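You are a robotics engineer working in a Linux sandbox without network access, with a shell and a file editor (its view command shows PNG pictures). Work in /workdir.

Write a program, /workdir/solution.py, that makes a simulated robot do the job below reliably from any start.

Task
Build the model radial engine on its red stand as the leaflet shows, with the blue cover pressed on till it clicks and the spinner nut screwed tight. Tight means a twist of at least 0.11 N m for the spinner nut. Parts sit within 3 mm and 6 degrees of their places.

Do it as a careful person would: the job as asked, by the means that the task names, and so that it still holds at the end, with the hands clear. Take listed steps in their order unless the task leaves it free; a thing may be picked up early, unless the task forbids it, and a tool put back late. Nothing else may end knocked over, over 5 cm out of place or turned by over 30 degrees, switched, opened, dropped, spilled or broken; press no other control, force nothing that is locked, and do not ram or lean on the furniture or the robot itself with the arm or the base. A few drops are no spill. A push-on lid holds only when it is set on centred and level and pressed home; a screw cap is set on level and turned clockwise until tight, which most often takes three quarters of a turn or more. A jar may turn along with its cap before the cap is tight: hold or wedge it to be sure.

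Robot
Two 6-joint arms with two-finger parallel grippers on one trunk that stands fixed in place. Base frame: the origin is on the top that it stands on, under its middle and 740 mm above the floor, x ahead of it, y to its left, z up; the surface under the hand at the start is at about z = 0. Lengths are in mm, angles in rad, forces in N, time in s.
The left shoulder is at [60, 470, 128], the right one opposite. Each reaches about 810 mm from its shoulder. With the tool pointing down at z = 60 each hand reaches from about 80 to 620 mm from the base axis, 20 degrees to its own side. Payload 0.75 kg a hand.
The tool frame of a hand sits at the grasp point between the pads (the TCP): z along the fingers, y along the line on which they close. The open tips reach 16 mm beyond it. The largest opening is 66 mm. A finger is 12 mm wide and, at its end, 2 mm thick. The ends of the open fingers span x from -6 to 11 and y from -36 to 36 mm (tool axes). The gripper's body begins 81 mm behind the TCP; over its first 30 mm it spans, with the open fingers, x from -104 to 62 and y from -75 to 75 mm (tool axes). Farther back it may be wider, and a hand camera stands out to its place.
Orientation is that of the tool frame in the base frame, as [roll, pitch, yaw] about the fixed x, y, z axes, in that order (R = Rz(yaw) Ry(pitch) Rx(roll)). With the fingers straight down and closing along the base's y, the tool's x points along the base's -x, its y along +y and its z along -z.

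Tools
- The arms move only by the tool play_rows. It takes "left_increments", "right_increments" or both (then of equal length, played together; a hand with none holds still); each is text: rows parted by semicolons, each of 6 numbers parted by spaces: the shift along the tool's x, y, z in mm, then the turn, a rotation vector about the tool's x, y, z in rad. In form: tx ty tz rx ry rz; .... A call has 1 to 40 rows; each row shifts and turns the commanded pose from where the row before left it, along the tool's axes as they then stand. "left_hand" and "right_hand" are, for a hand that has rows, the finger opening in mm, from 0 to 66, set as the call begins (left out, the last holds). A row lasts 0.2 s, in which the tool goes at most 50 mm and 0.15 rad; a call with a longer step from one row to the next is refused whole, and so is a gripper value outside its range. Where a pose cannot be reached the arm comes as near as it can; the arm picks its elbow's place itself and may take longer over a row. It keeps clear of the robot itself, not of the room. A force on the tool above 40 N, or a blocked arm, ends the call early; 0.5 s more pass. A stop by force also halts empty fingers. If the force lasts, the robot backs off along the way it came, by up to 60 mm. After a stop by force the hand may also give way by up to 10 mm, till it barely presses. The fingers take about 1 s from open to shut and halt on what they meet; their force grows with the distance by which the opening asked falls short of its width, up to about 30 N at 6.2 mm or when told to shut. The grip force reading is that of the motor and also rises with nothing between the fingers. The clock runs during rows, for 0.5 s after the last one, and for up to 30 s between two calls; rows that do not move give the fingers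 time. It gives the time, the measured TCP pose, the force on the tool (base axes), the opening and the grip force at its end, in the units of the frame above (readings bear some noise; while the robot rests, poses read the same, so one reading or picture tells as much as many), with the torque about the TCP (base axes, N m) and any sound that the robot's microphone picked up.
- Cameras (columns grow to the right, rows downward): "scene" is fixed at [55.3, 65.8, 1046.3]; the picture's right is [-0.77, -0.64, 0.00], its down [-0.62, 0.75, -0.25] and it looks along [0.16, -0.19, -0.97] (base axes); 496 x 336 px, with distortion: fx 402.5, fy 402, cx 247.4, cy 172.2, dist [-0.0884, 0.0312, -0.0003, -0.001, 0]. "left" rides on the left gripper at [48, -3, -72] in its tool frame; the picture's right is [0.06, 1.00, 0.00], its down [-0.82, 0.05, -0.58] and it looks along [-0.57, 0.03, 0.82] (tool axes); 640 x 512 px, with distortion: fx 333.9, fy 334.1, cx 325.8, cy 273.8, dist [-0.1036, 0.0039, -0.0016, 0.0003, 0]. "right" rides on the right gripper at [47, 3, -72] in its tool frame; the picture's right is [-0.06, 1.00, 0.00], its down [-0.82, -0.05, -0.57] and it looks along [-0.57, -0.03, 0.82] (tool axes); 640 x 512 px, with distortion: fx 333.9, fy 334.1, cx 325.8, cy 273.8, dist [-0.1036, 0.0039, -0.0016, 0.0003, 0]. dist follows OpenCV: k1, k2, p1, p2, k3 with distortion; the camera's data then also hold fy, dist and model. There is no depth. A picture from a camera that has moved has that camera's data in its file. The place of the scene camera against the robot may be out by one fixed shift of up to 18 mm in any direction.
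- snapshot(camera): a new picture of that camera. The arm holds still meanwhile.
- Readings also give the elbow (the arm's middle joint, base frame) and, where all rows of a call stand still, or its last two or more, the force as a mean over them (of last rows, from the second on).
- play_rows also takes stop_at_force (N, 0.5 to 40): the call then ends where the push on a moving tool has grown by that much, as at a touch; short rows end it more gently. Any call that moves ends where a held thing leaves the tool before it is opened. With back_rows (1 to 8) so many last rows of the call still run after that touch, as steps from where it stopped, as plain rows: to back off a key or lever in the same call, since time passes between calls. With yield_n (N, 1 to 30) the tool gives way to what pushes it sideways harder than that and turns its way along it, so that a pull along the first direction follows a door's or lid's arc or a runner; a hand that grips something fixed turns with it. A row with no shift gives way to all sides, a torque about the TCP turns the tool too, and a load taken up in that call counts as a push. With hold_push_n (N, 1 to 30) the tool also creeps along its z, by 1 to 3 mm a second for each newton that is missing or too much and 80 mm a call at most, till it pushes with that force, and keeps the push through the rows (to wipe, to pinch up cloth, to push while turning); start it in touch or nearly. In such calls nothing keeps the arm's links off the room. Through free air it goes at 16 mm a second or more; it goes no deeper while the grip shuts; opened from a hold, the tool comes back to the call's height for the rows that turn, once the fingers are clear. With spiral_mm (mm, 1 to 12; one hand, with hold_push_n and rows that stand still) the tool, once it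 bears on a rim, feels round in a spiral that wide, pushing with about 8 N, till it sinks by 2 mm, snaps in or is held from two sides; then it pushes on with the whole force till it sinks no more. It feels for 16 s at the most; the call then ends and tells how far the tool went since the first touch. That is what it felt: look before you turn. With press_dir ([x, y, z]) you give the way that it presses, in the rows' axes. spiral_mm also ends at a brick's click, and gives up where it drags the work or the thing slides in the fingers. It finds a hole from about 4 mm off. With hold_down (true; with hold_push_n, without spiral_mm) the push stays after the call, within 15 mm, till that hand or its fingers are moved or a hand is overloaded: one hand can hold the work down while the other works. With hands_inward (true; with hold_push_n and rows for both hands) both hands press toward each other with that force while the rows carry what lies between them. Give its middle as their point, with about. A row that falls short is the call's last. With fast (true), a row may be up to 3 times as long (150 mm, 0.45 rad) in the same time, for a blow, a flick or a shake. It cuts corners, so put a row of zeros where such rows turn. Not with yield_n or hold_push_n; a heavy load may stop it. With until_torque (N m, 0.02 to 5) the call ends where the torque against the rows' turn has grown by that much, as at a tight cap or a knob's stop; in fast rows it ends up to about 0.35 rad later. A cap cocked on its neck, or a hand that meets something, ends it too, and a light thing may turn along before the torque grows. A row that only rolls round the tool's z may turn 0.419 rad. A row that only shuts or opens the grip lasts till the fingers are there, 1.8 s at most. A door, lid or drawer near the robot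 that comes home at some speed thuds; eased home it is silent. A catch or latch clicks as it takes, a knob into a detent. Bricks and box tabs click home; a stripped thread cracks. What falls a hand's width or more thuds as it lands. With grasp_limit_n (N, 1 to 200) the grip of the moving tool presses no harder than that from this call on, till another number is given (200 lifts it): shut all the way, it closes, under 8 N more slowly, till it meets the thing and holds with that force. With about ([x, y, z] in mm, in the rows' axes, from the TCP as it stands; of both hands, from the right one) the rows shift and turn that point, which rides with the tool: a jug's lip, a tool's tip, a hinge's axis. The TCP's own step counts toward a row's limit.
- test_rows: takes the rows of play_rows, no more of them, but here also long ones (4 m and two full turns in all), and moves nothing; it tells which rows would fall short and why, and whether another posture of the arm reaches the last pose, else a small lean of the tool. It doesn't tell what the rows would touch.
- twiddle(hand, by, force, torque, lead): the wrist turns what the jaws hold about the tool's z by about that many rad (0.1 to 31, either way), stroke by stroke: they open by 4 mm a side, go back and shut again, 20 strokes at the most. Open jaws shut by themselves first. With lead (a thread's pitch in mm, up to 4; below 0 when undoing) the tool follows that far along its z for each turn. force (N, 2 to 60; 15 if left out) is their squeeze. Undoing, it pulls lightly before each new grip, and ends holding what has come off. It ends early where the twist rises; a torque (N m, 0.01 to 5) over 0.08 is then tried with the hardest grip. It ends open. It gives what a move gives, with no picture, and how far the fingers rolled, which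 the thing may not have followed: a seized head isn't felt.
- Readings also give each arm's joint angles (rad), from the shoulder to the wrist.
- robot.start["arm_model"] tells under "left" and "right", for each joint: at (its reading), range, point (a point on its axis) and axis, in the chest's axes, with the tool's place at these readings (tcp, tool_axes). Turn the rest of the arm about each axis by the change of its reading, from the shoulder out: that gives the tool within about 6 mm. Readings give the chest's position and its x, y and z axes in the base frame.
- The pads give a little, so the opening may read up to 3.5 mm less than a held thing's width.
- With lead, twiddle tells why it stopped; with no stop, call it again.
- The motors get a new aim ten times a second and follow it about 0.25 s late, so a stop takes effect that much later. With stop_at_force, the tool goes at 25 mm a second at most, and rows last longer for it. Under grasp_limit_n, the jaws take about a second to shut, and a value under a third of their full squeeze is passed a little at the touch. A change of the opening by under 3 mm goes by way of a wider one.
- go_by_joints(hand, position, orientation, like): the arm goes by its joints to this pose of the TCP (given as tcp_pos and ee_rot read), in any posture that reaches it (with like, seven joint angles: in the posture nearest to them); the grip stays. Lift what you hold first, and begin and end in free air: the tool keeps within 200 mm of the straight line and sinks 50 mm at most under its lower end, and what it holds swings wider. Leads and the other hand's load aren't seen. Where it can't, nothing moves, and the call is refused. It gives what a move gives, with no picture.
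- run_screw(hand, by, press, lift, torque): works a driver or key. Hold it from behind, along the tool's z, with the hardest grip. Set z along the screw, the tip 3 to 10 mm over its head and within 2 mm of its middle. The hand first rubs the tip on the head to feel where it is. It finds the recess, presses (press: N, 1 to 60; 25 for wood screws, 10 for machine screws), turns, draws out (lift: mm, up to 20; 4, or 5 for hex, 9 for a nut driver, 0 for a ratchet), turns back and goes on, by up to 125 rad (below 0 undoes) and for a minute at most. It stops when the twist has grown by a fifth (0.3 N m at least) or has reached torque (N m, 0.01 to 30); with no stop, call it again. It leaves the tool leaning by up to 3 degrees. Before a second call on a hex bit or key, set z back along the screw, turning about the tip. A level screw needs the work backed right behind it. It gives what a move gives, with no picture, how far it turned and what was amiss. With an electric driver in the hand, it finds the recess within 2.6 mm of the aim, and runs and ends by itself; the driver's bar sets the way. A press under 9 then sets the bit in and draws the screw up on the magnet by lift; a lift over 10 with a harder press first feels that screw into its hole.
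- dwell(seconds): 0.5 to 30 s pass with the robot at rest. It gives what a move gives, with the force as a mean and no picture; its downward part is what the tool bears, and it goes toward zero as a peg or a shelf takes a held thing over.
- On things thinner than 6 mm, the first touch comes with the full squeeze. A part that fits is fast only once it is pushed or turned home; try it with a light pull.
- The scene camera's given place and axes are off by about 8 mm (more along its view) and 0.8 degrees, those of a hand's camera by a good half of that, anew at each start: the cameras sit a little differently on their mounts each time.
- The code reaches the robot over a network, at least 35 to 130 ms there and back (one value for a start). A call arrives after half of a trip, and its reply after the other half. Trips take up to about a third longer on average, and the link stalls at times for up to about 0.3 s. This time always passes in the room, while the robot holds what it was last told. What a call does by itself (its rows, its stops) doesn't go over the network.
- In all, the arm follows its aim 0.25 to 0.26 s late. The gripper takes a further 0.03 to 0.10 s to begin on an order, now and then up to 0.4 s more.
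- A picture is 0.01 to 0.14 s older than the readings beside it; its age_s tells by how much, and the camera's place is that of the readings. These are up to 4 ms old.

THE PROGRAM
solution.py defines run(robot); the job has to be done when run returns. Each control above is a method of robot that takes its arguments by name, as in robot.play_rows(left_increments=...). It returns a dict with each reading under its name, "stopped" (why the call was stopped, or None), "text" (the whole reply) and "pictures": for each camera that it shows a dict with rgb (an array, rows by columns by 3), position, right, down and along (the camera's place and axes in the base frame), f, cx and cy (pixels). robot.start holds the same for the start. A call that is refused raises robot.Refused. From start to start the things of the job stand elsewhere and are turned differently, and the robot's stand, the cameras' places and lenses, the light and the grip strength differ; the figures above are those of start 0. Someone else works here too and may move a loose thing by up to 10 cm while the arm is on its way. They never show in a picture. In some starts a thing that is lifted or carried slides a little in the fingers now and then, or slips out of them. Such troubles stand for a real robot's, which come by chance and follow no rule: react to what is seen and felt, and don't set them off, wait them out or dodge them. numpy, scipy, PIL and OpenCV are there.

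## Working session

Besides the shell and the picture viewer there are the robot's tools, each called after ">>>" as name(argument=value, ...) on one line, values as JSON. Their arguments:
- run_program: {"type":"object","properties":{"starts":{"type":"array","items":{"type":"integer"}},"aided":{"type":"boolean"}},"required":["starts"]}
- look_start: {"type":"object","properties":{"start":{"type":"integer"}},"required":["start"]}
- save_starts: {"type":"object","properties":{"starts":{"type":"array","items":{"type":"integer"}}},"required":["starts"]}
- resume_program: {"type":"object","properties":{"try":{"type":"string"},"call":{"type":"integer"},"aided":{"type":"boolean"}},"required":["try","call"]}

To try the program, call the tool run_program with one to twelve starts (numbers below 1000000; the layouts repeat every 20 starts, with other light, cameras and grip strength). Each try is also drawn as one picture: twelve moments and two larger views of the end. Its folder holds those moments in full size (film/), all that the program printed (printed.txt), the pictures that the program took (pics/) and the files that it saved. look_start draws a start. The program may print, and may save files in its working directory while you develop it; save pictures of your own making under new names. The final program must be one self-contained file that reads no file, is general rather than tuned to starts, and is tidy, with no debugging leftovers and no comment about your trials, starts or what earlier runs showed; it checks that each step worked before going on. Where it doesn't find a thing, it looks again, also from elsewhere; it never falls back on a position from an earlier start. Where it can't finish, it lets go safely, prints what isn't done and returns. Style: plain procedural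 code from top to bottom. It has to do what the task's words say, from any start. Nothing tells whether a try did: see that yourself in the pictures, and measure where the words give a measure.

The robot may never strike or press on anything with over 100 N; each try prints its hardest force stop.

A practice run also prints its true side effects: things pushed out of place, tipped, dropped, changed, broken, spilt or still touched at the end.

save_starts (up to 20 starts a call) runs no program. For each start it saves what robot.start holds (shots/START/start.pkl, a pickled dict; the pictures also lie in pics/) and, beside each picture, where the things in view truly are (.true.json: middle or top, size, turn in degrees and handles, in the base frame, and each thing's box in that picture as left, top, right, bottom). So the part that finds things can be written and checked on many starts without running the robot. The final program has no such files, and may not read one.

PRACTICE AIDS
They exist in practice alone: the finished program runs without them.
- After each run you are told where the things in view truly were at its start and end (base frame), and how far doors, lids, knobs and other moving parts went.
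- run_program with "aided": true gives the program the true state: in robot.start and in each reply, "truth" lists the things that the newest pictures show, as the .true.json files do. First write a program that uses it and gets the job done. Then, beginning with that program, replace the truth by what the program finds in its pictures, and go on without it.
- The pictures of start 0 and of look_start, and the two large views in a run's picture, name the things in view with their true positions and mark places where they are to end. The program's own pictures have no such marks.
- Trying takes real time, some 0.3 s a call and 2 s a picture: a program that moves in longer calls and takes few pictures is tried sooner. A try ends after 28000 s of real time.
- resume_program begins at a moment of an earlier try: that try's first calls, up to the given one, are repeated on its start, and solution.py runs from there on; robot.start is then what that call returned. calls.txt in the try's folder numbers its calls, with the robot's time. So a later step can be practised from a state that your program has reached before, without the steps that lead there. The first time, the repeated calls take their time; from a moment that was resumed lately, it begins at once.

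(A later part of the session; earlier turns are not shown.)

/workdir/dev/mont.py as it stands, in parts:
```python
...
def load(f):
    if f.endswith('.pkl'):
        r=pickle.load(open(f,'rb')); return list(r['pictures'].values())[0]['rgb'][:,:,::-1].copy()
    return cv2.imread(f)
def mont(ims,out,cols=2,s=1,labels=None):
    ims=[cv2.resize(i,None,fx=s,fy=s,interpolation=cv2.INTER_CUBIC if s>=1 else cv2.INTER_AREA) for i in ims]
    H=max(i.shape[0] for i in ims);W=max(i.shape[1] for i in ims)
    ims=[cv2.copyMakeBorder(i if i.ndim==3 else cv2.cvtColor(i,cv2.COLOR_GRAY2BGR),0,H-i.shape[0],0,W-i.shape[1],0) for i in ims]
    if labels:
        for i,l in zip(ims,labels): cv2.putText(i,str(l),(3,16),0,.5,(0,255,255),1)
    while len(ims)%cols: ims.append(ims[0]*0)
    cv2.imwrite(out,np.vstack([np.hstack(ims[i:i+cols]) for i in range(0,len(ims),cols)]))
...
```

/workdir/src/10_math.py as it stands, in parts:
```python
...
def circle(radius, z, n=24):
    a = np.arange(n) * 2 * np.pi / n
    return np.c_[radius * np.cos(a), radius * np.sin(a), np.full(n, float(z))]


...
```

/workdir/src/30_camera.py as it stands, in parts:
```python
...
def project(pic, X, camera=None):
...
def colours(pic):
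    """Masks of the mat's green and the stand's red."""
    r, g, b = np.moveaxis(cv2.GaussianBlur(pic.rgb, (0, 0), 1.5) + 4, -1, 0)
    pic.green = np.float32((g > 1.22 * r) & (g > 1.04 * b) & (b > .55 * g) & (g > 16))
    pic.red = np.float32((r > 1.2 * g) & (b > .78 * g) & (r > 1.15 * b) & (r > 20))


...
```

```bash
cd /workdir; cat src/10_math.py src/20_motion.py
```

```text
from types import SimpleNamespace as Bag

import cv2
import numpy as np
from scipy.optimize import least_squares
from scipy.spatial.transform import Rotation

DEG = np.pi / 180
UP = np.array([0., 0., 1.])
S = Bag()


class Trouble(Exception):
    """A step did not work out."""


# ---------------------------------------------------------------- poses (4 x 4, mm)

def pose(R=np.eye(3), p=(0, 0, 0)):
    T = np.eye(4)
    T[:3, :3], T[:3, 3] = R, p
    return T


def shift(x=0., y=0., z=0.):
    return pose(p=(x, y, z))


def turn(x=0., y=0., z=0.):
    return pose(cv2.Rodrigues(np.array([x, y, z], float))[0])


def inv(T):
    return pose(T[:3, :3].T, -T[:3, :3].T @ T[:3, 3])


def rotvec(R):
    return Rotation.from_matrix(R[..., :3, :3]).as_rotvec()


def apply(T, X):
    return np.asarray(X, float) @ T[:3, :3].T + T[:3, 3]


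def nudged(T, d):
    """T shifted by d[:3] and turned about its own origin by d[3:], both in outer axes."""
    return pose(turn(*d[3:])[:3, :3] @ T[:3, :3], T[:3, 3] + d[:3])


def difference(A, B):
    """The d with nudged(B, d) = A."""
    return np.r_[A[:3, 3] - B[:3, 3], rotvec(A[:3, :3] @ B[:3, :3].T)]


def norm(v):
    return np.linalg.norm(v, axis=-1)


def unit(v):
    return v / np.maximum(norm(v), 1e-9)[..., None]


def wrap(a, period=2 * np.pi):
    return (a + period / 2) % period - period / 2


def heading(T):
    return np.arctan2(T[1, 0], T[0, 0])


def tilt(T):
    return np.arccos(np.clip(T[2, 2], -1, 1))


def circle(radius, z, n=24):
    a = np.arange(n) * 2 * np.pi / n
    return np.c_[radius * np.cos(a), radius * np.sin(a), np.full(n, float(z))]


def upright(yaw=0., lean=0.):
    """Tool pointing down with its camera looking towards yaw; lean > 0 makes the view steeper."""
    return turn(z=yaw) @ turn(y=np.pi + lean)


# ---------------------------------------------------------------- arm kinematics

UPPER, CRANK, FOREARM, TOOL = 300., 59.5, 300., 199.75
LOWEST = np.array([-2.95, -1.7, .42, -2.9, .25, -2.95])
HIGHEST = np.array([2.95, 1.15, 3.0, 2.9, 2.13, 2.95])


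def hinge(angle, i, j):
    R = np.zeros(np.shape(angle) + (3, 3)) + np.eye(3)
    R[..., i, i] = R[..., j, j] = np.cos(angle)
    R[..., j, i], R[..., i, j] = np.sin(angle), -np.sin(angle)
    return R


def forward(arm, q):
    """Tool pose in the base frame for one set of joint angles or for many."""
    q = np.moveaxis(np.asarray(q, float), -1, 0)
    R = hinge(q[0], 0, 1) @ hinge(q[1], 2, 0)
    p = arm.shoulder + R @ [CRANK, 0, UPPER]
    R = R @ hinge(q[2], 2, 0)
    p = p + R[..., 2] * FOREARM
    R = R @ hinge(q[3], 0, 1) @ hinge(q[4], 2, 0) @ hinge(q[5], 0, 1)
    T = np.zeros(R.shape[:-2] + (4, 4))
    T[..., :3, :3], T[..., :3, 3], T[..., 3, 3] = R, p + R[..., 2] * TOOL, 1
    return T


def inverse(arm, T):
    """Joint angles for a tool pose in the base frame; a stretched arm if it is too far."""
    w = T[:3, 3] - T[:3, 2] * TOOL - arm.shoulder
    upper, crank = np.hypot(UPPER, CRANK), np.arctan2(CRANK, UPPER)
    bend = np.arccos(np.clip((w @ w - upper ** 2 - FOREARM ** 2) / (2 * upper * FOREARM), -1, 1))
    waist, elbow = np.arctan2(w[1], w[0]), bend + crank
    lift = (np.arctan2(np.hypot(w[0], w[1]), w[2]) - crank
            - np.arctan2(FOREARM * np.sin(bend), upper + FOREARM * np.cos(bend)))
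    M = (hinge(waist, 0, 1) @ hinge(lift + elbow, 2, 0)).T @ T[:3, :3]
    return np.array([waist, lift, elbow, np.arctan2(M[1, 2], M[0, 2]),
                     np.arccos(np.clip(M[2, 2], -1, 1)), np.arctan2(M[2, 1], -M[2, 0])])


def stretch(q):
    """Horizontal distance from shoulder to wrist, in metres."""
    q = np.asarray(q)
    return (UPPER * np.sin(q[..., 1]) + CRANK * np.cos(q[..., 1])
            + FOREARM * np.sin(q[..., 1] + q[..., 2])) / 1000


def joint_errors(arm, q):
    """What the true joint angles have beyond their readings."""
    return arm.zero + arm.drift + np.multiply.outer(stretch(q) - .45, [0, arm.flex, 0, 0, 0, 0])


def tool_at(arm, q=None):
    """True tool pose in the work frame, whose origin lies under the middle of the stand."""
    q = arm.q if q is None else np.asarray(q)
    return shift(*-arm.stand) @ forward(arm, q + joint_errors(arm, q))


def joints_for(arm, T):
    q = inverse(arm, shift(*arm.stand) @ T)
    return q - joint_errors(arm, q)


def in_range(q):
    return bool(np.all(q >= LOWEST) and np.all(q <= HIGHEST))


# ---------------------------------------------------------------- moving

OPEN = 66.


def call(control, **args):
    reply = getattr(S.robot, control)(**args)
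    take_readings(reply)
    return reply


def read_pose(reply, name):
    return pose(Rotation.from_euler('xyz', reply[name + '_ee_rot']).as_matrix(), reply[name + '_tcp_pos'])


def take_readings(reply):
    for arm in S.arms:
        if arm.name + '_tcp_pos' in reply:
            arm.q = inverse(arm, read_pose(reply, arm.name))
            arm.width = reply[arm.name + '_grip_width']
            arm.squeeze = reply[arm.name + '_finger_force']
    if any('click' in str(v) for k, v in reply.items() if k not in ('text', 'pictures', 'truth')):
        S.clicks += 1


def friction_band(arm, q):
    """Reading minus command at which each joint starts to move up (row 0) or down (row 1)."""
    load = stretch(q)
    return arm.band + 1e-3 * np.array([[-2.2, -8 + 32 * load, 0, -2, -2.3, -4],
                                       [2.2, 7 + 58 * load, 9, 2, 2.3, 4]])


def lag_for(arm, q, motion):
    """The lag of joints that move by motion; the middle of the band for those that hardly do."""
    low, high = friction_band(arm, q)
    return (low + high) / 2 - np.clip(motion / 1.2e-3, -1, 1) * (high - low) / 2


def as_text(rows):
    return '; '.join(' '.join('%.5f' % v for v in row) for row in rows)


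def play(arm, aims, grip=None, rest=0, **options):
    """Command the joint angles in aims, a row each. False if the robot cut that short."""
    if not len(aims):
        aims, rest = [arm.aim], rest - 1
    aims = np.array(list(aims) + [aims[-1]] * rest)
    for first in range(0, len(aims), 40):
        part = aims[first:first + 40]
        T = forward(arm, np.vstack([arm.aim, part]))
        steps = [inv(a) @ b for a, b in zip(T, T[1:])]
        args = {arm.name + '_increments': as_text(np.r_[s[:3, 3], rotvec(s)] for s in steps)}
        if grip is not None and first == 0:
            args[arm.name + '_hand'] = arm.grip = float(np.clip(grip, 0, OPEN))
        reply = call('play_rows', **args, **options)
        arm.aim = part[-1]
        if reply['stopped'] or any('out of reach' in key for key in reply):
            dbg('CUT', reply['stopped'], [(k, v) for k, v in reply.items() if 'out of reach' in k])  # DBG
            lose_aim(arm)
            return False
    return True


def lose_aim(arm):
    """The robot has changed its command by itself: go on from where the tool stands."""
    arm.aim, arm.aim_known = arm.q.copy(), False


def renew_aim(arm, q=None):
    """In free air: set the command absolutely, to q or to where the arm stands."""
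    q = arm.q if q is None else q
    aim = np.clip(q - lag_for(arm, q, 0), LOWEST - .08, HIGHEST + .06)
    T = forward(arm, aim)
    like = np.insert(aim * [-arm.side, 1, 1, -arm.side, 1, -arm.side], 2, 0)
    try:
        reply = call('go_by_joints', hand=arm.name, position=T[:3, 3].tolist(), like=like.tolist(),
                     orientation=Rotation.from_matrix(T[:3, :3]).as_euler('xyz').tolist())
    except S.robot.Refused:
        return
    if reply['stopped']:
        lose_aim(arm)
    else:
        arm.aim, arm.aim_known = aim, True


def between(arm, a, b, step=36., swing=.125):
    """Joint angles from a to b, close enough together to be a row each."""
    for n in range(1, 200):
        path = np.linspace(a, b, n + 1)
        T = forward(arm, path)
        if (norm(np.diff(T[:, :3, 3], axis=0)).max() <= step
                and norm(rotvec(np.swapaxes(T[:-1], 1, 2) @ T[1:])).max() <= swing):
            return list(path[1:])


def follow(arm, path, grip=None, rest=0, **options):
    """Go through joint angles, leading each joint by its friction."""
    ahead = np.diff(np.vstack([arm.q, path]), axis=0)
    ahead = ahead + np.vstack([ahead[1:], ahead[-1:]])
    aims = []
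    for q, motion in zip(path, ahead):
        aims += between(arm, aims[-1] if aims else arm.aim, q - lag_for(arm, q, motion), 49, .148)
    return play(arm, aims, grip, rest, **options)


def glide(arm, T, step=10., grip=None, rest=0, **options):
    """Move the tool along a straight line, step mm a row."""
    start = tool_at(arm)
    d = difference(T, start)
    n = int(max(norm(d[:3]) / step, norm(d[3:]) / .08)) + 1
    path = [joints_for(arm, nudged(start, d * (i + 1) / n)) for i in range(n)]
    return follow(arm, np.clip(path, LOWEST - [.08, .08, .12, .08, .1, .08], HIGHEST + .05), grip, rest, **options)


def settle(arm, T, across=.4, along=1.2, angle=.5 * DEG, point=(0, 0, 0), tries=7):
    """Work the friction off until a point of the tool is where T puts it. True if it got there."""
    goal = joints_for(arm, T)
    for attempt in range(tries + 1):
        now = tool_at(arm)
        miss = apply(T, point) - apply(now, point)
        if norm(miss[:2]) < across and abs(miss[2]) < along and norm(difference(T, now)[3:]) < angle:
            break
        if attempt == tries:
            dbg('unsettled', miss, difference(T, now)[3:] / DEG)  # DBG
            return False
        if abs(miss[2]) < along:
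            goal = joints_for(arm, shift(z=-miss[2]) @ T)
        motion, lag, before = goal - arm.q, arm.q - arm.aim, arm.q
        lead = lag_for(arm, goal, motion)
        lead = np.where((lag - lead) * motion < 0, np.clip(lag, lead - .012, lead + .012), lead)
        if not play(arm, between(arm, arm.aim, goal - lead), rest=1):
            return False
        moved = arm.q - before
        for row, sure in enumerate([moved > .0025, moved < -.0025]):
            surprise = np.clip(arm.q - arm.aim - friction_band(arm, arm.q)[row], -.008, .008)
            arm.band[row] += .3 * sure * surprise * [1, 1, .5, 1, .5, 1]
    S.settles.append(attempt)  # DBG
    return True


def set_grip(arm, width, rest=3, **options):
    play(arm, [], width, rest, **options)
```

```bash
cd /workdir; cat src/30_camera.py src/80_start.py src/dbg.py dev/x1.py
```

```text
# ---------------------------------------------------------------- pictures and the mat's grid

MAT = 11.
GRID = np.array([2., 0.])
BOARD = np.array([[-178., -280.], [102., 280.]])
STAND_RADIUS, STAND_TOP = 70., 23.


def camera_pose(picture):
    u, _, vt = np.linalg.svd(np.array([picture['right'], picture['down'], picture['along']], float).T)
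    return pose(u @ vt, picture['position'])


def project(pic, X, camera=None):
    Y = apply(inv(pic.camera if camera is None else camera), X)
    depth = np.maximum(Y[..., 2], 1e-3)
    x, y = Y[..., 0] / depth, Y[..., 1] / depth
    k1, k2, p1, p2 = pic.dist[:4]
    r2 = np.minimum(x * x + y * y, 3.)
    g = 1 + k1 * r2 + k2 * r2 * r2
    xy = np.stack([x * g + 2 * p1 * x * y + p2 * (r2 + 2 * x * x), y * g + p1 * (r2 + 2 * y * y) + 2 * p2 * x * y], -1)
    return np.clip(xy * np.diag(pic.K)[:2] + pic.K[:2, 2], -5e3, 5e3)


def rays(pic, uv):
    xy = cv2.undistortPointsIter(np.float64(uv).reshape(-1, 1, 2), pic.K, pic.dist, None, None, (3, 20, 1e-7))
    return np.c_[xy.reshape(-1, 2), np.ones(len(xy))]


def sample(image, uv, outside=0):
    """Values of an image at pixel positions of any shape."""
    flat = np.float32(uv).reshape(-1, 2)
    padded = np.pad(flat, ((0, -len(flat) % 256), (0, 0))).reshape(-1, 256, 2)
    values = cv2.remap(image, padded, None, cv2.INTER_LINEAR, borderValue=(outside,) * 4)
    return values.reshape((-1,) + image.shape[2:])[:len(flat)].reshape(uv.shape[:-1] + image.shape[2:])


def colours(pic):
    """Masks of the mat's green and the stand's red."""
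    r, g, b = np.moveaxis(cv2.GaussianBlur(pic.rgb, (0, 0), 1.5) + 4, -1, 0)
    pic.green = np.float32((g > 1.22 * r) & (g > 1.04 * b) & (b > .55 * g) & (g > 16))
    pic.red = np.float32((r > 1.2 * g) & (b > .78 * g) & (r > 1.15 * b) & (r > 20))


def grid_lines(pic):
    """Rays to points on the mat's lines, and the normals of the planes through camera and line."""
    G = cv2.GaussianBlur(np.log(pic.rgb @ np.float32([.4, .35, .25]) + 8), (0, 0), 1.1)
    gx, gy = cv2.Sobel(G, -1, 1, 0, scale=1 / 8), cv2.Sobel(G, -1, 0, 1, scale=1 / 8)
    xx, xy, yy = [cv2.GaussianBlur(cv2.Sobel(G, -1, a, b, scale=1 / 4), (0, 0), .6) for a, b in ((2, 0), (1, 1), (0, 2))]
    spread = np.hypot((xx - yy) / 2, xy)
    ridge = spread - (xx + yy) / 2
    a = .5 * np.arctan2(-2 * xy, yy - xx)
    nx, ny = np.cos(a), np.sin(a)
    t = (gx * nx + gy * ny) / np.maximum(ridge, 1e-6)
    ok = (cv2.erode(pic.green, np.ones((7, 7))) > 0) & (np.abs(t) < .55) & (ridge > 0) & (spread > .33 * ridge)
    if ok.sum() < 300:
        return None
    ok &= ridge > max(np.percentile(ridge[ok], 45), .004)
    v, u = [i[::ok.sum() // 3500 + 1] for i in np.nonzero(ok)]
    if len(u) < 150:
        return None
    c2, s2 = [cv2.GaussianBlur(m * spread * (ridge > 0), (0, 0), 2.2)[v, u] for m in (yy - xx, -2 * xy)]
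    a = .5 * np.arctan2(s2, c2)
    uv = np.c_[u + (t * nx)[v, u], v + (t * ny)[v, u]]
    r = rays(pic, uv)
    return r, unit(np.cross(r, rays(pic, uv + np.c_[-np.sin(a), np.cos(a)])))


def lock_on_grid(r, axis, camera, span):
    """Fit the camera so that each ray meets a line of the 10 mm grid, from a small patch outwards."""
    index, height = np.arange(len(r)), camera[2, 3] - MAT
    D = r @ camera[:3, :3].T
    G = D[:, :2] / -D[:, 2:]
    away = norm(G - G[np.argmin(norm(G - np.median(G, 0)))]) * height
    patch = max(np.percentile(away, 20), 25)
    near = np.exp(-(away / patch) ** 2)
    heights = height + np.arange(-span, span + .1)
    Z = np.array([np.exp(.2j * np.pi * np.outer(heights, G[axis == a, a])) @ near[axis == a] for a in (0, 1)])
    best = np.argmax(np.abs(Z).sum(0))
    first = T = pose(camera[:3, :3], np.r_[GRID - np.angle(Z[:, best]) * 5 / np.pi, heights[best] + MAT])
    for grow, soft in zip((.8, .8, 1, 1.2, 1.5, 2, 2.5, 3.5, 5, 9, 9, 9), (2, 1.5, 1.5, 1.5, 1.5, 1.2, 1.2, 1, .8, .6, .5, .4)):
        D = r @ T[:3, :3].T
        depth = (MAT - T[2, 3]) / np.minimum(D[:, 2], -.05)
        V = D * depth[:, None]
        e = wrap(T[axis, 3] + V[index, axis] - GRID[axis], 10)
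        A = np.eye(3)[axis]
        A[:, 2] = -V[index, axis] / V[:, 2]
        J = np.c_[A, np.cross(V, A)]
        blur = norm(A) * depth / 150
        W = np.exp(-(away / patch / grow) ** 2) / (1 + (e / soft / np.maximum(blur, .8)) ** 2) ** 2 / blur ** 2
        P = np.diag([.01, .01, .01, 1e4, 1e4, 1e4]) / grow ** 2
        H = (J.T * W) @ J + P
        T = nudged(T, -np.linalg.solve(H, (J.T * W) @ e + P @ difference(T, first)))
    T[:2, 3] += 10 * np.round((camera - T)[:2, 3] / 10)
    return Bag(camera=T, share=np.mean(np.abs(e) < np.clip(.5 * blur, .5, 1.2)), weight=H / .6 ** 2)


def camera_from_grid(pic, rough):
    """Camera pose from the mat's lines, but for whole squares; None where they don't tell it."""
    lines = grid_lines(pic)
    if lines is None:
        return None
    r, normals = lines
    T = pic.camera
    for soft in (.15, .1, .06, .05, .04, .04, 0) if rough else (0,):
        N = normals @ T[:3, :3].T
        along = (np.abs(N[:, 1]) < np.abs(N[:, 0])).astype(int)
        e = N[np.arange(len(N)), along]
        if soft:
            J, W = np.cross(N, np.eye(3)[along]), 1 / (1 + (e / soft) ** 2) ** 2
            w = np.linalg.solve((J.T * W) @ J + .3 * np.eye(3), (J.T * W) @ e + .3 * difference(T, pic.camera)[3:])
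            T = nudged(T, np.r_[0, 0, 0, -w])
    keep = (np.abs(e) < .17) & (r @ T[2, :3] < -.3)
    if min(np.sum(keep & (along == 0)), np.sum(keep & (along == 1))) < 80:
        return None
    best = None
    for w in [np.zeros(3)] + (list(np.r_[np.eye(3), -np.eye(3)] * .03) if rough else []):
        fit = lock_on_grid(r[keep], 1 - along[keep], nudged(T, np.r_[0, 0, 0, w]), 35 if rough else 4)
        best = fit if best is None or fit.share > best.share else best
        if best.share > .8:
            break
    return best if best.share > .62 else None


def squares_to_stand(pic, camera):
    """By how many mm, in whole squares, the red stand lies off the origin; None if it isn't seen."""
    x, y = np.meshgrid(np.arange(-150, 151, 10.), np.arange(-250, 251, 10.))
    places = np.c_[x.ravel(), y.ravel(), 0 * x.ravel()]
    out = circle(1, 0, 48)
    facing = (camera[:3, 3] - places) @ out.T > STAND_RADIUS
    rim = places[:, None] + np.where(facing, MAT, STAND_TOP - 2)[..., None] * UP
    inner, outer = [project(pic, rim + out * (STAND_RADIUS + d), camera) for d in (-3.5, 3.5)]
    score = (sample(pic.red, inner) * sample(pic.green, outer)).mean(1)
    second, best = np.argsort(score)[-2:]
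    dbg('stand', places[best], round(score[best], 2), round(score[second], 2))  # DBG
    return places[best] if score[best] > max(.35, score[second] + .12) else None


def snapshot(arm):
    """A picture of a hand's camera, placed by the arm's model."""
    picture = call('snapshot', camera=arm.name)['pictures'][arm.name]
    arm.q = inverse(arm, camera_pose(picture) @ inv(arm.given_mount))
    K = np.array([[picture['f'], 0, picture['cx']], [0, picture.get('fy', picture['f']), picture['cy']], [0, 0, 1]], float)
    pic = Bag(rgb=np.float32(picture['rgb']), K=K, dist=np.array(picture.get('dist', np.zeros(5)), float), q=arm.q,
              camera=tool_at(arm) @ arm.mount, mount=arm.mount, width=arm.width)
    colours(pic)
    keep(arm, pic)  # DBG
    return pic


def look(arm):
    """A picture whose camera pose, and with it the arm's model nearby, is corrected by the grid."""
    arm.drift = np.zeros(6)
    pic = snapshot(arm)
    fit = camera_from_grid(pic, False)
    if fit:
        d = difference(fit.camera, pic.camera)
        d = np.linalg.solve(fit.weight + np.diag(1 / np.array([1, 1, 1, .004, .004, .004]) ** 2), fit.weight @ d)
        dbg('   grid', d[:3], d[3:] / DEG, round(fit.share, 2))  # DBG
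        if norm(d[:3]) < 4.5 and norm(d[3:]) < 1.5 * DEG:
            pic.camera = nudged(pic.camera, d)
            arm.drift = np.clip(arm.q - joints_for(arm, pic.camera @ inv(arm.mount)), -.06, .06) * -1
    return pic


# ---------------------------------------------------------------- calibration

def set_model(arm, x):
    arm.model = x
    arm.zero, arm.flex, arm.stand = x[:6], x[6], x[7:10]
    arm.mount = nudged(arm.given_mount, x[10:])


MODEL_GUESS = np.r_[np.zeros(6), .015, 350, 0, 0, np.zeros(6)]
MODEL_SPREAD = np.r_[.03, .015, .015, .06, .04, .04, .008, 150, 150, .4, 4, 4, 5, .005, .005, .005]


def fit_model(arm):
    """Joint zeros, flex, the stand's place and the camera's seat, from the measured camera poses."""
    q = np.array([s.q for s in arm.sightings])
    seen = np.array([s.camera for s in arm.sightings])
    loose = np.array([np.linalg.inv(s.weight) for s in arm.sightings]) + np.diag([.4, .4, .4, .0015, .0015, .0015]) ** 2
    whiten = np.linalg.inv(np.linalg.cholesky(loose))

    def misfit(x):
        set_model(arm, x)
        T = tool_at(arm, q) @ arm.mount
        d = np.c_[(seen - T)[:, :3, 3], rotvec(seen[:, :3, :3] @ np.swapaxes(T[:, :3, :3], 1, 2))]
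        return np.r_[(whiten @ d[..., None]).ravel(), (x - MODEL_GUESS) / MODEL_SPREAD]

    fit = least_squares(misfit, arm.model, x_scale=MODEL_SPREAD, loss='soft_l1', f_scale=2.5, max_nfev=40)
    return np.sqrt(np.mean(misfit(fit.x)[:6 * len(q)].reshape(-1, 6) ** 2, axis=1))


def sight_stand(arm):
    """Measure the camera's pose from grid and stand, and add it to the arm's model."""
    pic = snapshot(arm)
    fit = camera_from_grid(pic, True)
    squares = squares_to_stand(pic, fit.camera) if fit else None
    if squares is None:
        dbg('no sighting', fit and fit.share)  # DBG
        return None
    pic.camera = shift(*-squares) @ fit.camera
    arm.sightings.append(Bag(q=pic.q, camera=pic.camera, weight=fit.weight))
    misfit = fit_model(arm)
    dbg(arm.name, 'share', round(fit.share, 2), 'misfit', misfit, 'zero', arm.zero / DEG, 'stand', arm.stand, 'mount', arm.model[10:13])  # DBG
    return pic


def set_up(robot):
    S.robot, S.arms, S.clicks = robot, [], 0
    S.settles = []  # DBG
    for name, side in (('left', 1), ('right', -1)):
        arm = Bag(name=name, side=side, shoulder=np.array([60., 470. * side, 128.]), drift=np.zeros(6),
                  band=np.zeros((2, 6)), sightings=[], grip=OPEN, load=None)
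        arm.given_mount = inv(read_pose(robot.start, name)) @ camera_pose(robot.start['pictures'][name])
        set_model(arm, MODEL_GUESS)
        S.arms.append(arm)
    take_readings(robot.start)
    for arm in S.arms:
        arm.home = inverse(arm, shift(230, 340 * arm.side, 260) @ upright(-.65 * arm.side))
        lose_aim(arm)
        renew_aim(arm, arm.home)


import pickle as _pk, time as _tm, os as _os
np.set_printoptions(precision=2, suppress=True, linewidth=200)
_D = Bag(pics=[], t0=_tm.process_time(), truth=None, sim=0, n=0, calls=0)
def dbg(*a):
    print('[%d %4.0f]' % (_D.calls, _D.sim), *a, flush=True)
def keep(arm, pic):
    _D.n += 1
    _D.pics.append((dict(n=_D.n, call=_D.calls, arm=arm.name, truth=_D.truth, stand=arm.stand.copy(), tag=getattr(S, 'tag', '')), pic))
    if len(_D.pics) > 3: flush_pics(1)
def flush_pics(leave=0):
    _os.makedirs('k', exist_ok=True)
    while len(_D.pics) > leave:
        d, pic = _D.pics.pop(0)
        d.update({k: v for k, v in vars(pic).items() if not (isinstance(v, np.ndarray) and v.size > 5000)})
        d['png'] = cv2.imencode('.png', pic.rgb.astype('u1')[:, :, ::-1], [cv2.IMWRITE_PNG_COMPRESSION, 1])[1]
        _pk.dump(d, open('k/%04d.pkl' % d['call'], 'wb'))
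_call = call
def call(control, **args):
    r = _call(control, **args)
    _D.calls += 1; _D.sim = r.get('time_s', _D.sim); _D.truth = r.get('truth', _D.truth)
    odd = {k: v for k, v in r.items() if not k.startswith(('left_', 'right_', 'chest', 'left joints', 'right joints')) and k not in ('stopped', 'text', 'time_s', 'truth', 'pictures', 'taken')}
    if odd or r['stopped']: dbg('   reply', control, r['stopped'], odd)
    return r
def true_things(name):
    off = S.arms[0].stand
    for t in _D.truth or []:
        if t['name'] == 'crankcase': _D.C = np.r_[t['centre'][:2], 0]
    return [(np.array(t['centre']) - _D.C, t['yaw'], t['tilt']) for t in _D.truth or [] if t['name'] == name]

def view(arm, target, dist, yaw, down):
    R = upright(yaw, down - 55.2 * DEG)
    along = (R @ arm.mount)[:3, 2]
    return pose(R[:3, :3], np.array(target, float) - along * dist - (R @ arm.mount)[:3, 3])
def goto(arm, T, grip=None, up=0):
    q = joints_for(arm, T)
    if not in_range(q): dbg('not in range', q); return False
    m = (arm.q + q) / 2 - [0, up, 0, 0, 0, 0]
    follow(arm, between(arm, arm.q, m) + between(arm, m, q), grip, rest=1); return True
def run(robot):
    set_up(robot)
    L, R = S.arms
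    for arm in S.arms:
        s = arm.side
        goto(arm, shift(-70, 110 * s, 250) @ upright(-.4 * s, .2)); sight_stand(arm)
        for t, d, yaw, down in [((0, 20*s, 20), 290, -100, 50), ((0, 30*s, 20), 260, -140, 70), ((-20, 30*s, 20), 280, -50, 45), ((0, 30*s, 20), 260, 10, 55), ((0, 40*s, 20), 270, 60, 75)]:
            if goto(arm, view(arm, t, d, yaw * DEG * s, down * DEG)): sight_stand(arm)
        for p, yaw, lean in [((-130, 40*s, 100), 0, 0), ((-90, 150*s, 80), -60, 10), ((20, 180*s, 90), -130, 0)]:
            T = shift(*p) @ upright(yaw * DEG * s, lean * DEG)
            goto(arm, T, up=.15); look(arm); dbg(settle(arm, T), difference(tool_at(arm), T)[:3]); look(arm); dbg(difference(tool_at(arm), T)[:3])
            T = shift(z=-25) @ T; glide(arm, T, 4, rest=1); dbg('glide', difference(tool_at(arm), T)[:3]); settle(arm, T)
        dbg(S.settles, arm.band * 1000)
        goto(arm, tool_at(arm, arm.home), up=.1)
    S.tag = 'grip'
    for yaw, w in ((0, 66), (-90, 66), (180 - 30, 24)):
        goto(L, shift(-110, 70, 120) @ upright(yaw * DEG), w); look(L)
        goto(R, view(R, (-110, 70, 170), 270, 80 * DEG, 10 * DEG)); look(R)
    goto(R, tool_at(R, R.home)); goto(L, shift(-110, 150, 160) @ upright(0), 66)
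    S.tag = 'cyl'
    for c, yaw, tl in true_things('finned cylinder'):
        if tl == 0 and c[2] > 20 and c[0] < 0: break
    dbg(c, yaw)
    for a, down, d in [(0, 88, 100), (90, 88, 100), (180, 88, 100), (-90, 88, 100), (0, 45, 110), (90, 45, 110), (180, 45, 110), (-90, 45, 110), (45, 30, 110), (135, 30, 110), (-135, 30, 110), (-45, 30, 110)]:
        if goto(L, view(L, c + [0, 0, 25 if down < 80 else 12], d, (yaw + a) * DEG, down * DEG), up=.1): look(L)
    flush_pics()
```

```bash
cd /workdir; cat runs/006_start14/printed.txt | cut -c1-230; cat dev/mont.py dev/zoom.py; ls runs/006_start14/k
```

```text
[4    6] stand [-20. -50.  -0.] 0.6 0.14
[4    6] left share 0.98 misfit [0.01] zero [ 0.17  0.15  0.08  2.42 -0.26 -0.37] stand [330.78 -43.56   0.01] mount [-0.09  0.02  0.78]
[6    9] stand [0. 0. 0.] 0.35 0.2
[6    9] no sighting 0.9721375707444493
[8   12] stand [0. 0. 0.] 0.86 0.17
[8   12] left share 0.99 misfit [0.1  0.07] zero [-0.32  0.3  -0.09  2.07 -0.24 -0.97] stand [325.9  -47.36   0.  ] mount [ 0.97 -1.23  0.86]
[10   16] stand [0. 0. 0.] 0.27 0.12
[10   16] no sighting 0.9851217312894499
[12   18] stand [0. 0. 0.] 0.38 0.12
[12   18] left share 0.98 misfit [0.65 0.22 0.58] zero [-0.34  0.2  -0.03  2.04 -0.23 -0.99] stand [325.4  -47.64  -0.01] mount [ 0.41 -1.11  1.54]
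[14   21] stand [0. 0. 0.] 0.85 0.19
[14   21] left share 0.98 misfit [0.7  0.22 0.74 0.5 ] zero [-0.29  0.14  0.11  2.01 -0.35 -0.95] stand [325.68 -47.47  -0.01] mount [ 0.38 -1.14  1.21]
[16   24]    grid [ 0.17  0.34 -1.42] [ 0.03 -0.08  0.1 ] 0.96
[23   31] unsettled [0.55 0.13 1.76] [ 0.09  0.1  -0.49]
[23   31] False [-0.55 -0.13 -1.76]
[24   31]    grid [ 0.18  0.5  -1.66] [ 0.02 -0.08  0.07] 0.96
[24   31] [-0.6  -0.22 -1.49]
[25   33] glide [-0.79 -0.44  1.92]
[32   40] unsettled [0.01 0.42 0.68] [ 0.09  0.07 -0.13]
[34   43]    grid [-0.13 -0.06 -0.74] [0.15 0.03 0.17] 0.94
[39   48] True [-0.05  0.22  0.31]
[40   48]    grid [ 0.02  0.21 -1.05] [0.16 0.06 0.19] 0.93
[40   48] [-0.32 -0.57  0.06]
[41   50] glide [ 0.4  -0.27  1.79]
[46   56]    grid [-0.3   0.17 -0.51] [0.13 0.18 0.19] 0.96
[51   61] True [-0.29 -0.26 -0.13]
[52   61]    grid [ 0.12  0.48 -0.44] [0.1  0.03 0.17] 0.95
[52   61] [-0.89 -0.63 -0.05]
[53   63] glide [ 0.08 -0.08  0.59]
[53   63] [5, 3, 5, 0] [[ 0.6  -1.73  0.96  0.74  1.05  2.43]
 [-0.81  3.03  0.33 -0.68 -0.01 -3.57]]
[56   69] stand [-30. -50.  -0.] 0.68 0.16
[56   69] right share 0.98 misfit [0.04] zero [ 2.25  0.37  0.17 -3.92 -1.06 -3.85] stand [320.28 -48.06   0.01] mount [-0.27  0.07  2.25]
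[58   72] stand [0. 0. 0.] 0.33 0.2
[58   72] no sighting 0.9647001934235977
[60   75] stand [0. 0. 0.] 0.72 0.17
[60   75] right share 0.97 misfit [0.27 0.24] zero [ 2.43  0.37  0.08 -3.74 -0.8  -3.61] stand [318.7  -48.04   0.02] mount [-0.45 -0.47  3.16]
[62   79] stand [0. 0. 0.] 0.29 0.15
[62   79] no sighting 0.9792051756007394
[64   82] stand [0. 0. 0.] 0.41 0.18
[64   82] right share 0.98 misfit [0.44 0.27 0.34] zero [ 2.21  0.22 -0.02 -3.78 -0.6  -3.88] stand [319.92 -49.81   0.03] mount [-0.71 -0.44  4.94]
[66   84] stand [0. 0. 0.] 0.99 0.19
[66   84] right share 0.98 misfit [0.55 0.45 0.57 0.48] zero [ 1.65  0.33 -0.06 -3.76 -0.77 -4.41] stand [324.08 -51.3    0.05] mount [-0.87 -1.02  4.08]
[68   87]    grid [-0.34  0.55 -0.88] [-0.14 -0.01 -0.08] 0.95
[75   94] unsettled [ 0.79 -0.74  0.73] [-0.13 -0.04  0.18]
[75   94] False [-0.79  0.74 -0.73]
[76   94]    grid [-0.15  0.71 -0.98] [-0.16  0.01 -0.08] 0.94
[76   94] [-0.41  0.83 -0.56]
[77   96] glide [-0.19  0.18  0.58]
[79   99]    grid [-0.88  0.71 -0.57] [-0.11 -0.05 -0.06] 0.93
[86  106] unsettled [ 0.34  0.3  -0.23] [ 0.24 -0.1   0.33]
[86  106] False [-0.34 -0.3   0.23]
[87  106]    grid [-0.55  1.1  -0.6 ] [-0.08 -0.08 -0.05] 0.94
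[87  106] [-0.07 -1.93  0.57]
[88  108] glide [ 0.03 -0.36  0.24]
[90  111]    grid [-0.7   0.53 -0.64] [-0.   -0.09 -0.04] 0.95
[95  116] True [-0.31 -0.16 -0.73]
[96  116]    grid [-0.77  0.22 -0.5 ] [-0.04 -0.09 -0.05] 0.94
[96  116] [ 1.38 -2.71 -0.44]
[97  119] glide [-0.07 -0.56  0.24]
[99  120] [5, 3, 5, 0, 0, 0, 5, 2] [[ 2.93 -1.42 -0.39  0.01  0.62  5.34]
 [ 0.49  0.    1.87  0.33 -0.02 -0.23]]
[102  127]    grid [ 0.32  0.2  -1.32] [ 0.06 -0.04  0.08] 0.98
[104  130]    grid [-0.02  1.44 -0.03] [-0.24 -0.06 -0.13] 0.94
[106  134]    grid [-1.38  0.02 -1.15] [ 0.19 -0.03  0.14] 0.96
[108  135]    grid [-0.46  1.99 -0.07] [-0.21 -0.11 -0.14] 0.95
[110  140]    grid [-0.99  1.61 -1.16] [ 0.25 -0.1   0.06] 0.97
[112  141]    grid [-0.48  1.84 -0.22] [-0.2  -0.1  -0.11] 0.96
[114  150] [-51. 229.  25.] 120.0
[116  155]    grid [ 2.59  1.36 -1.96] [0.15 0.02 0.24] 0.93
[119  165]    grid [ 0.93  2.34 -1.66] [ 0.3  -0.17  0.22] 0.9
[121  168]    grid [ 0.19  0.56 -0.63] [ 0.22 -0.01  0.18] 0.86
[123  172]    grid [ 1.36 -0.39 -0.53] [0.12 0.04 0.19] 0.91
[123  172] not in range [-0.94  0.29  1.74 -0.02  1.29 -3.03]
[125  179]    grid [ 0.07  0.96 -0.56] [0.13 0.11 0.21] 0.93
[127  182]    grid [ 1.17 -0.34 -0.78] [0.22 0.11 0.21] 0.89
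[129  186]    grid [ 2.07  0.93 -1.32] [ 0.07 -0.06  0.2 ] 0.88
[131  194]    grid [-0.    1.72 -0.11] [0.13 0.06 0.14] 0.87
[133  197]    grid [ 0.43 -0.77 -0.43] [0.15 0.15 0.11] 0.82
[135  201]    grid [ 2.47  0.61 -1.4 ] [0.16 0.01 0.19] 0.85
[137  205]    grid [ 2.13  2.33 -0.67] [ 0.07 -0.16  0.14] 0.87
import sys,cv2,numpy as np,pickle
def load(f):
    if f.endswith('.pkl'):
        r=pickle.load(open(f,'rb')); return list(r['pictures'].values())[0]['rgb'][:,:,::-1].copy()
    return cv2.imread(f)
def mont(ims,out,cols=2,s=1,labels=None):
    ims=[cv2.resize(i,None,fx=s,fy=s,interpolation=cv2.INTER_CUBIC if s>=1 else cv2.INTER_AREA) for i in ims]
    H=max(i.shape[0] for i in ims);W=max(i.shape[1] for i in ims)
    ims=[cv2.copyMakeBorder(i if i.ndim==3 else cv2.cvtColor(i,cv2.COLOR_GRAY2BGR),0,H-i.shape[0],0,W-i.shape[1],0) for i in ims]
    if labels:
        for i,l in zip(ims,labels): cv2.putText(i,str(l),(3,16),0,.5,(0,255,255),1)
    while len(ims)%cols: ims.append(ims[0]*0)
    cv2.imwrite(out,np.vstack([np.hstack(ims[i:i+cols]) for i in range(0,len(ims),cols)]))
if __name__=='__main__':
    out,cols,s=sys.argv[1],int(sys.argv[2]),float(sys.argv[3]); fs=sys.argv[4:]
    rot=False
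    if fs[0]=='-r': rot=True; fs=fs[1:]
    mont([load(f)[::-1,::-1].copy() if rot else load(f) for f in fs],out,cols,s,[f.split('/')[-1] for f in fs])
from geo import *
def zoom(p,X,half,s,lines=(),gamma=1,R=None,c=None,flip=True,ticks=False):
    """crop round the projection of X, enlarge by s, overlay 3d polylines"""
    u,v=proj(p,X,R,c); u0,v0=int(u-half),int(v-half)
    M=np.array([[s,0,-u0*s+(s-1)/2],[0,s,-v0*s+(s-1)/2]],float)
    im=cv2.warpAffine(p['rgb'][:,:,::-1],M,(int(2*half*s),int(2*half*s)),flags=cv2.INTER_CUBIC)
    im=(255*(im/255.)**gamma).astype('u1')
    for L in lines:
        col=(0,255,255)
        if isinstance(L,tuple): L,col=L
        uv=proj(p,np.array(L,float),R,c)@M[:,:2].T+M[:,2]
        cv2.polylines(im,[np.int32(np.clip(uv,-1e5,1e5)*16)],False,col,1,cv2.LINE_AA,4)
    return im[::-1,::-1].copy() if flip else im
def circ(c,r,z,n=64):
    a=np.linspace(0,2*np.pi,n+1); return np.c_[c[0]+r*np.cos(a),c[1]+r*np.sin(a),np.full(n+1,z)]
def plane(p,O,U,V,ur,vr,s,gamma=.7,step=5,R=None,c=None):
    """picture of the plane O+u*U+v*V; u to the right, v up, with ticks"""
    us=np.arange(ur[0],ur[1],1/s); vs=np.arange(vr[1],vr[0],-1/s)
    X=np.array(O,float)+us[None,:,None]*np.array(U,float)+vs[:,None,None]*np.array(V,float)
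    uv=proj(p,X,R,c).astype('f4')
    im=cv2.remap(p['rgb'][:,:,::-1].copy(),uv[...,0],uv[...,1],cv2.INTER_CUBIC)
    im=(255*(im/255.)**gamma).astype('u1')
    if step:
      for u in range(int(np.ceil(ur[0]/step))*step,int(ur[1])+1,step):
        for v in range(int(np.ceil(vr[0]/step))*step,int(vr[1])+1,step):
            cv2.circle(im,(int(round((u-ur[0])*s)),int(round((vr[1]-v)*s))),1,(0,0,255),-1)
        cv2.putText(im,str(u),(int((u-ur[0])*s)-8,im.shape[0]-3),0,.35,(0,255,255),1)
      for v in range(int(np.ceil(vr[0]/step))*step,int(vr[1])+1,step): cv2.putText(im,str(v),(1,int((vr[1]-v)*s)+4),0,.35,(0,255,255),1)
    return im
0004.pkl
0006.pkl
0008.pkl
0010.pkl
0012.pkl
0014.pkl
0016.pkl
0024.pkl
0034.pkl
0040.pkl
0046.pkl
0052.pkl
0056.pkl
0058.pkl
0060.pkl
0062.pkl
0064.pkl
0066.pkl
0068.pkl
0076.pkl
0079.pkl
0087.pkl
0090.pkl
0096.pkl
0102.pkl
0104.pkl
0106.pkl
0108.pkl
0110.pkl
0112.pkl
0116.pkl
0119.pkl
0121.pkl
0123.pkl
0125.pkl
0127.pkl
0129.pkl
0131.pkl
0133.pkl
0135.pkl
0137.pkl
```

```bash
cd /workdir; cat dev/geo.py | head -60; sed -n 1,40p truth_all.txt | cut -c1-200
```

```text
import numpy as np, cv2, pickle
from scipy.spatial.transform import Rotation as Rot
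np.set_printoptions(precision=2, suppress=True, linewidth=170)
def rv(v): return Rot.from_rotvec(v).as_matrix()
def lg(R): return Rot.from_matrix(R).as_rotvec()
def loadpic(f):
    r=pickle.load(open(f,'rb')); p=list(r['pictures'].values())[0]
    R=np.array([p['right'],p['down'],p['along']],float).T
    u,s,vt=np.linalg.svd(R); R=u@vt
    return dict(rgb=p['rgb'],R=R,c=np.array(p['position'],float),K=np.array([[p['f'],0,p['cx']],[0,p['fy'],p['cy']],[0,0,1]]),D=np.array(p['dist'],float),truth=r.get('truth'))
def proj(p,X,R=None,c=None):
    R=p['R'] if R is None else R; c=p['c'] if c is None else c
    Y=(np.asarray(X,float)-c)@R
    z=np.maximum(Y[...,2],1e-3)
    x,y=Y[...,0]/z,Y[...,1]/z
    k1,k2,p1,p2,_=p['D']; r2=np.minimum(x*x+y*y,3.); g=1+k1*r2+k2*r2*r2
    K=p['K']
    return np.stack([K[0,0]*(x*g+2*p1*x*y+p2*(r2+2*x*x))+K[0,2],K[1,1]*(y*g+p1*(r2+2*y*y)+2*p2*x*y)+K[1,2]],-1)
def rays(p,uv):
    n=cv2.undistortPointsIter(np.asarray(uv,float).reshape(-1,1,2),p['K'],p['D'],None,None,(3,30,1e-9)).reshape(-1,2)
    return np.c_[n,np.ones(len(n))]
def ortho(p,x0,x1,y0,y1,z,s,R=None,c=None):
    xs=np.arange(x1,x0,-1/s); ys=np.arange(y1,y0,-1/s)
    X=np.stack(np.broadcast_arrays(xs[:,None],ys[None,:],z),-1)
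    uv=proj(p,X,R,c).astype('f4')
    return cv2.remap(p['rgb'],uv[...,0],uv[...,1],cv2.INTER_CUBIC)
MAT=11.
def green(rgb):
    f=cv2.GaussianBlur(rgb.astype('f4'),(0,0),1.5)+4
    r,g,b=f[...,0],f[...,1],f[...,2]
    return (g>1.22*r)&(g>1.04*b)&(b>0.55*g)&(g>16)
def ridges(p):
    m=cv2.erode(green(p['rgb']).astype('u1'),np.ones((7,7),'u1'))>0
    L=np.log(p['rgb'].astype('f4')@np.float32([.4,.35,.25])+8)
    G=cv2.GaussianBlur(L,(0,0),1.1)
    gx,gy=cv2.Sobel(G,-1,1,0,scale=1/8),cv2.Sobel(G,-1,0,1,scale=1/8)
    xx,xy,yy=[cv2.GaussianBlur(cv2.Sobel(G,-1,a,b,scale=1/4),(0,0),.6) for a,b in((2,0),(1,1),(0,2))]
    d=np.hypot((xx-yy)/2,xy); lam=(xx+yy)/2-d
    a=.5*np.arctan2(-2*xy,yy-xx); nx,ny=np.cos(a),np.sin(a)
    t=-(gx*nx+gy*ny)/np.minimum(lam,-1e-6)
    ok=m&(np.abs(t)<.55)&(lam<0)&(d>-.33*lam)
    if ok.sum()<100: return None
    ok&=-lam>max(np.percentile(-lam[ok],45),.004)
    v,u=np.nonzero(ok)
    c2=cv2.GaussianBlur(np.where(lam<0,(yy-xx)*d,0),(0,0),2.2)[ok]; s2=cv2.GaussianBlur(np.where(lam<0,-2*xy*d,0),(0,0),2.2)[ok]
    a=.5*np.arctan2(s2,c2)
    uv=np.c_[u+(t*nx)[ok],v+(t*ny)[ok]]
    r=rays(p,uv); r2=rays(p,uv+np.c_[-np.sin(a),np.cos(a)])
    return r,r2-r,-lam[ok]
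def grid_lock(r,ax,R,c,origin,span):
    idx=np.arange(len(r)); D=r@R.T; h0=c[2]-MAT; c0=c
    G=D[:,:2]/-D[:,2:]
    mid=np.median(G,0); dist=np.linalg.norm(G-mid,axis=1)*h0
    mid=G[np.argmin(dist)]; dist=np.linalg.norm(G-mid,axis=1)*h0
    rad=max(np.percentile(dist,20),25); wt=np.exp(-(dist/rad)**2)
    hs=h0+np.arange(-span,span+.1,1.); hs=hs[hs>.6*h0]
    Z=[np.exp(2j*np.pi/10*hs[:,None]*G[ax==a,a][None])@wt[ax==a] for a in(0,1)]
    k=np.argmax(np.abs(Z[0])+np.abs(Z[1]))
    c=np.array([origin[a]-np.angle(Z[a][k])*10/2/np.pi for a in (0,1)]+[hs[k]+MAT])
    c1,R1=c,R
== start 0 [289.9, 10.3, 233.6] [362.7, -271.7, 237.2] [-0.1, -0.2, 128] 
    blue cover     [293, -186, 28] yaw -90 tilt 0 [18, 38] 
    crankcase      [373, -50, 73] yaw -90 tilt 0 [11, 134] 
    engine project [335, -50, 13] yaw -90 tilt 0 [0, 26] 
    exhaust ring   [401, -246, 23] yaw -90 tilt 0 [18, 28] 
    finned cylinde [166, -124, 12] yaw -90 tilt 90 [-1, 25] 
    finned cylinde [173, 22, 14] yaw -78 tilt 0 [0, 28] 
    finned cylinde [299, 50, 25] yaw -177 tilt 0 [11, 39] 
    finned cylinde [346, 150, 25] yaw 77 tilt 0 [11, 39] 
    finned cylinde [384, 72, 25] yaw 124 tilt 0 [11, 39] 
    finned cylinde [424, 163, 25] yaw -12 tilt 0 [11, 39] 
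    finned cylinde [456, 100, 25] yaw 46 tilt 0 [11, 39] 
    gear housing   [194, -344, 15] yaw 57 tilt 24 [-2, 32] 
    hub spacer     [223, -178, 22] yaw -90 tilt 0 [18, 26] 
    ignition ring  [289, -282, 23] yaw -90 tilt 0 [18, 27] 
    spinner nut    [223, -234, 30] yaw -90 tilt 0 [18, 42] 
    wooden propell [185, 220, 12] yaw -87 tilt 32 [-5, 28] 
== start 1 [403.2, 280, 235.8] [330.8, -125.9, 235.4] [0.2, -0, 127.9] 
    blue cover     [293, -86, 28] yaw -90 tilt 0 [18, 38] 
    crankcase      [373, 50, 73] yaw -90 tilt 0 [11, 134] 
    engine project [335, 50, 13] yaw -90 tilt 0 [0, 26] 
    exhaust ring   [401, -146, 23] yaw -90 tilt 0 [18, 28] 
    finned cylinde [154, 258, 14] yaw -74 tilt 0 [0, 28] 
    finned cylinde [172, 193, 18] yaw -162 tilt 10 [-1, 37] 
    finned cylinde [240, 368, 14] yaw -131 tilt 0 [0, 28] 
    finned cylinde [372, 177, 25] yaw 165 tilt 0 [11, 39] 
    finned cylinde [372, 245, 26] yaw 99 tilt 2 [11, 41] 
    finned cylinde [462, 203, 25] yaw -70 tilt 0 [11, 39] 
    finned cylinde [472, 352, 14] yaw -40 tilt 0 [0, 28] 
    gear housing   [170, 45, 9] yaw 40 tilt 0 [0, 19] 
    hub spacer     [223, -78, 22] yaw -90 tilt 0 [18, 26] 
    ignition ring  [289, -182, 23] yaw -90 tilt 0 [18, 27] 
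    spinner nut    [223, -134, 30] yaw -90 tilt 0 [18, 42] 
    wooden propell [159, -127, 6] yaw -87 tilt 0 [0, 12] 
== start 2 [328.6, 132.9, 261.1] [335.7, -113.3, 235.1] [-0.1, 0.1, 128.1] 
    blue cover     [192, -260, 16] yaw -96 tilt 10 [0, 31] 
    crankcase      [373, 50, 73] yaw -90 tilt 0 [11, 134] 
    engine project [335, 50, 13] yaw -90 tilt 0 [0, 26] 
    exhaust ring   [401, -146, 23] yaw -90 tilt 0 [18, 28] 
    finned cylinde [153, 148, 14] yaw -90 tilt 0 [0, 28] 
```

```bash
cd /workdir; cat > dev/kk.py <<'EOF'
"""tools for the pictures kept by debug builds"""
import sys,glob,pickle,os
sys.path.insert(0,'/workdir/dev')
_src=''.join(open(f).read() for f in sorted(glob.glob('/workdir/src/[0-9]*.py')))
exec(compile(_src,'src','exec'))
from mont import mont
np.set_printoptions(precision=2, suppress=True, linewidth=190)
QUIET=[False]
def dbg(*a):
    if not QUIET[0]: print(*a)
def keep(*a): pass
def K(run,call=None):
    f=run if call is None else glob.glob('/workdir/runs/%s*/k/%04d.pkl'%(run,call))[0]
    d=pickle.load(open(f,'rb')); p=Bag(**d); p.rgb=np.float32(cv2.imdecode(d['png'],1)[:,:,::-1]); colours(p); return p
def calls(run): return [int(os.path.basename(f)[:4]) for f in sorted(glob.glob('/workdir/runs/%s*/k/*.pkl'%run))]
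def bgr(p,gamma=.75): return (255*(np.clip(p.rgb,0,255)/255)**gamma).astype('u1')[:,:,::-1].copy()
def zoom(p,X,half,s,lines=(),gamma=.75,flip=True,pts=(),uv=None):
    u,v=project(p,np.array(X,float)) if uv is None else uv; u0,v0=int(u-half),int(v-half)
    M=np.array([[s,0,-u0*s+(s-1)/2],[0,s,-v0*s+(s-1)/2]],float)
    im=cv2.warpAffine(bgr(p,gamma),M,(int(2*half*s),int(2*half*s)),flags=cv2.INTER_CUBIC)
    return over(p,im,M,lines,pts,flip)
def over(p,im,M,lines,pts,flip):
    for L in lines:
        col=(0,255,255)
        if isinstance(L,tuple): L,col=L
        uv=project(p,np.array(L,float))@M[:,:2].T+M[:,2]
        cv2.polylines(im,[np.int32(np.clip(uv,-1e5,1e5)*16)],False,col,1,cv2.LINE_AA,4)
    for L in pts:
        col=(0,0,255)
        if isinstance(L,tuple): L,col=L
        L=np.array(L,float)
        for uv in (project(p,L) if L.shape[1]==3 else L)@M[:,:2].T+M[:,2]:
            cv2.circle(im,tuple(np.int32(np.clip(uv,-1e5,1e5)*16).tolist()),14,col,-1,cv2.LINE_AA,4)
    return im[::-1,::-1].copy() if flip else im
def full(p,lines=(),pts=(),gamma=.75,flip=True): return over(p,bgr(p,gamma),np.eye(3)[:2],lines,pts,flip)
def circ(c,r,z,n=64):
    a=np.linspace(0,2*np.pi,n+1); return np.c_[c[0]+r*np.cos(a),c[1]+r*np.sin(a),np.full(n+1,z)]
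def plane(p,O,U,V,ur,vr,s,gamma=.7,step=5):
    us=np.arange(ur[0],ur[1],1/s); vs=np.arange(vr[1],vr[0],-1/s)
    X=np.array(O,float)+us[None,:,None]*np.array(U,float)+vs[:,None,None]*np.array(V,float)
    uv=project(p,X).astype('f4')
    im=cv2.remap(bgr(p,gamma),uv[...,0],uv[...,1],cv2.INTER_CUBIC)
    if step:
      for u in range(int(np.ceil(ur[0]/step))*step,int(ur[1])+1,step):
        for v in range(int(np.ceil(vr[0]/step))*step,int(vr[1])+1,step):
            cv2.circle(im,(int(round((u-ur[0])*s)),int(round((vr[1]-v)*s))),1,(0,0,255),-1)
        cv2.putText(im,str(u),(int((u-ur[0])*s)-8,im.shape[0]-3),0,.35,(0,255,255),1)
      for v in range(int(np.ceil(vr[0]/step))*step,int(vr[1])+1,step): cv2.putText(im,str(v),(1,int((vr[1]-v)*s)+4),0,.35,(0,255,255),1)
    return im
if __name__=='__main__':
    run=sys.argv[1]; cs=[int(c) for c in sys.argv[4:]] or calls(run)
    mont([full(K(run,c)) for c in cs],'/workdir/v/a.png',int(sys.argv[2]),float(sys.argv[3]),cs)
EOF
python3 dev/kk.py 006 3 .8 102 104 106 108 110 112
```

```text
(no output)
```

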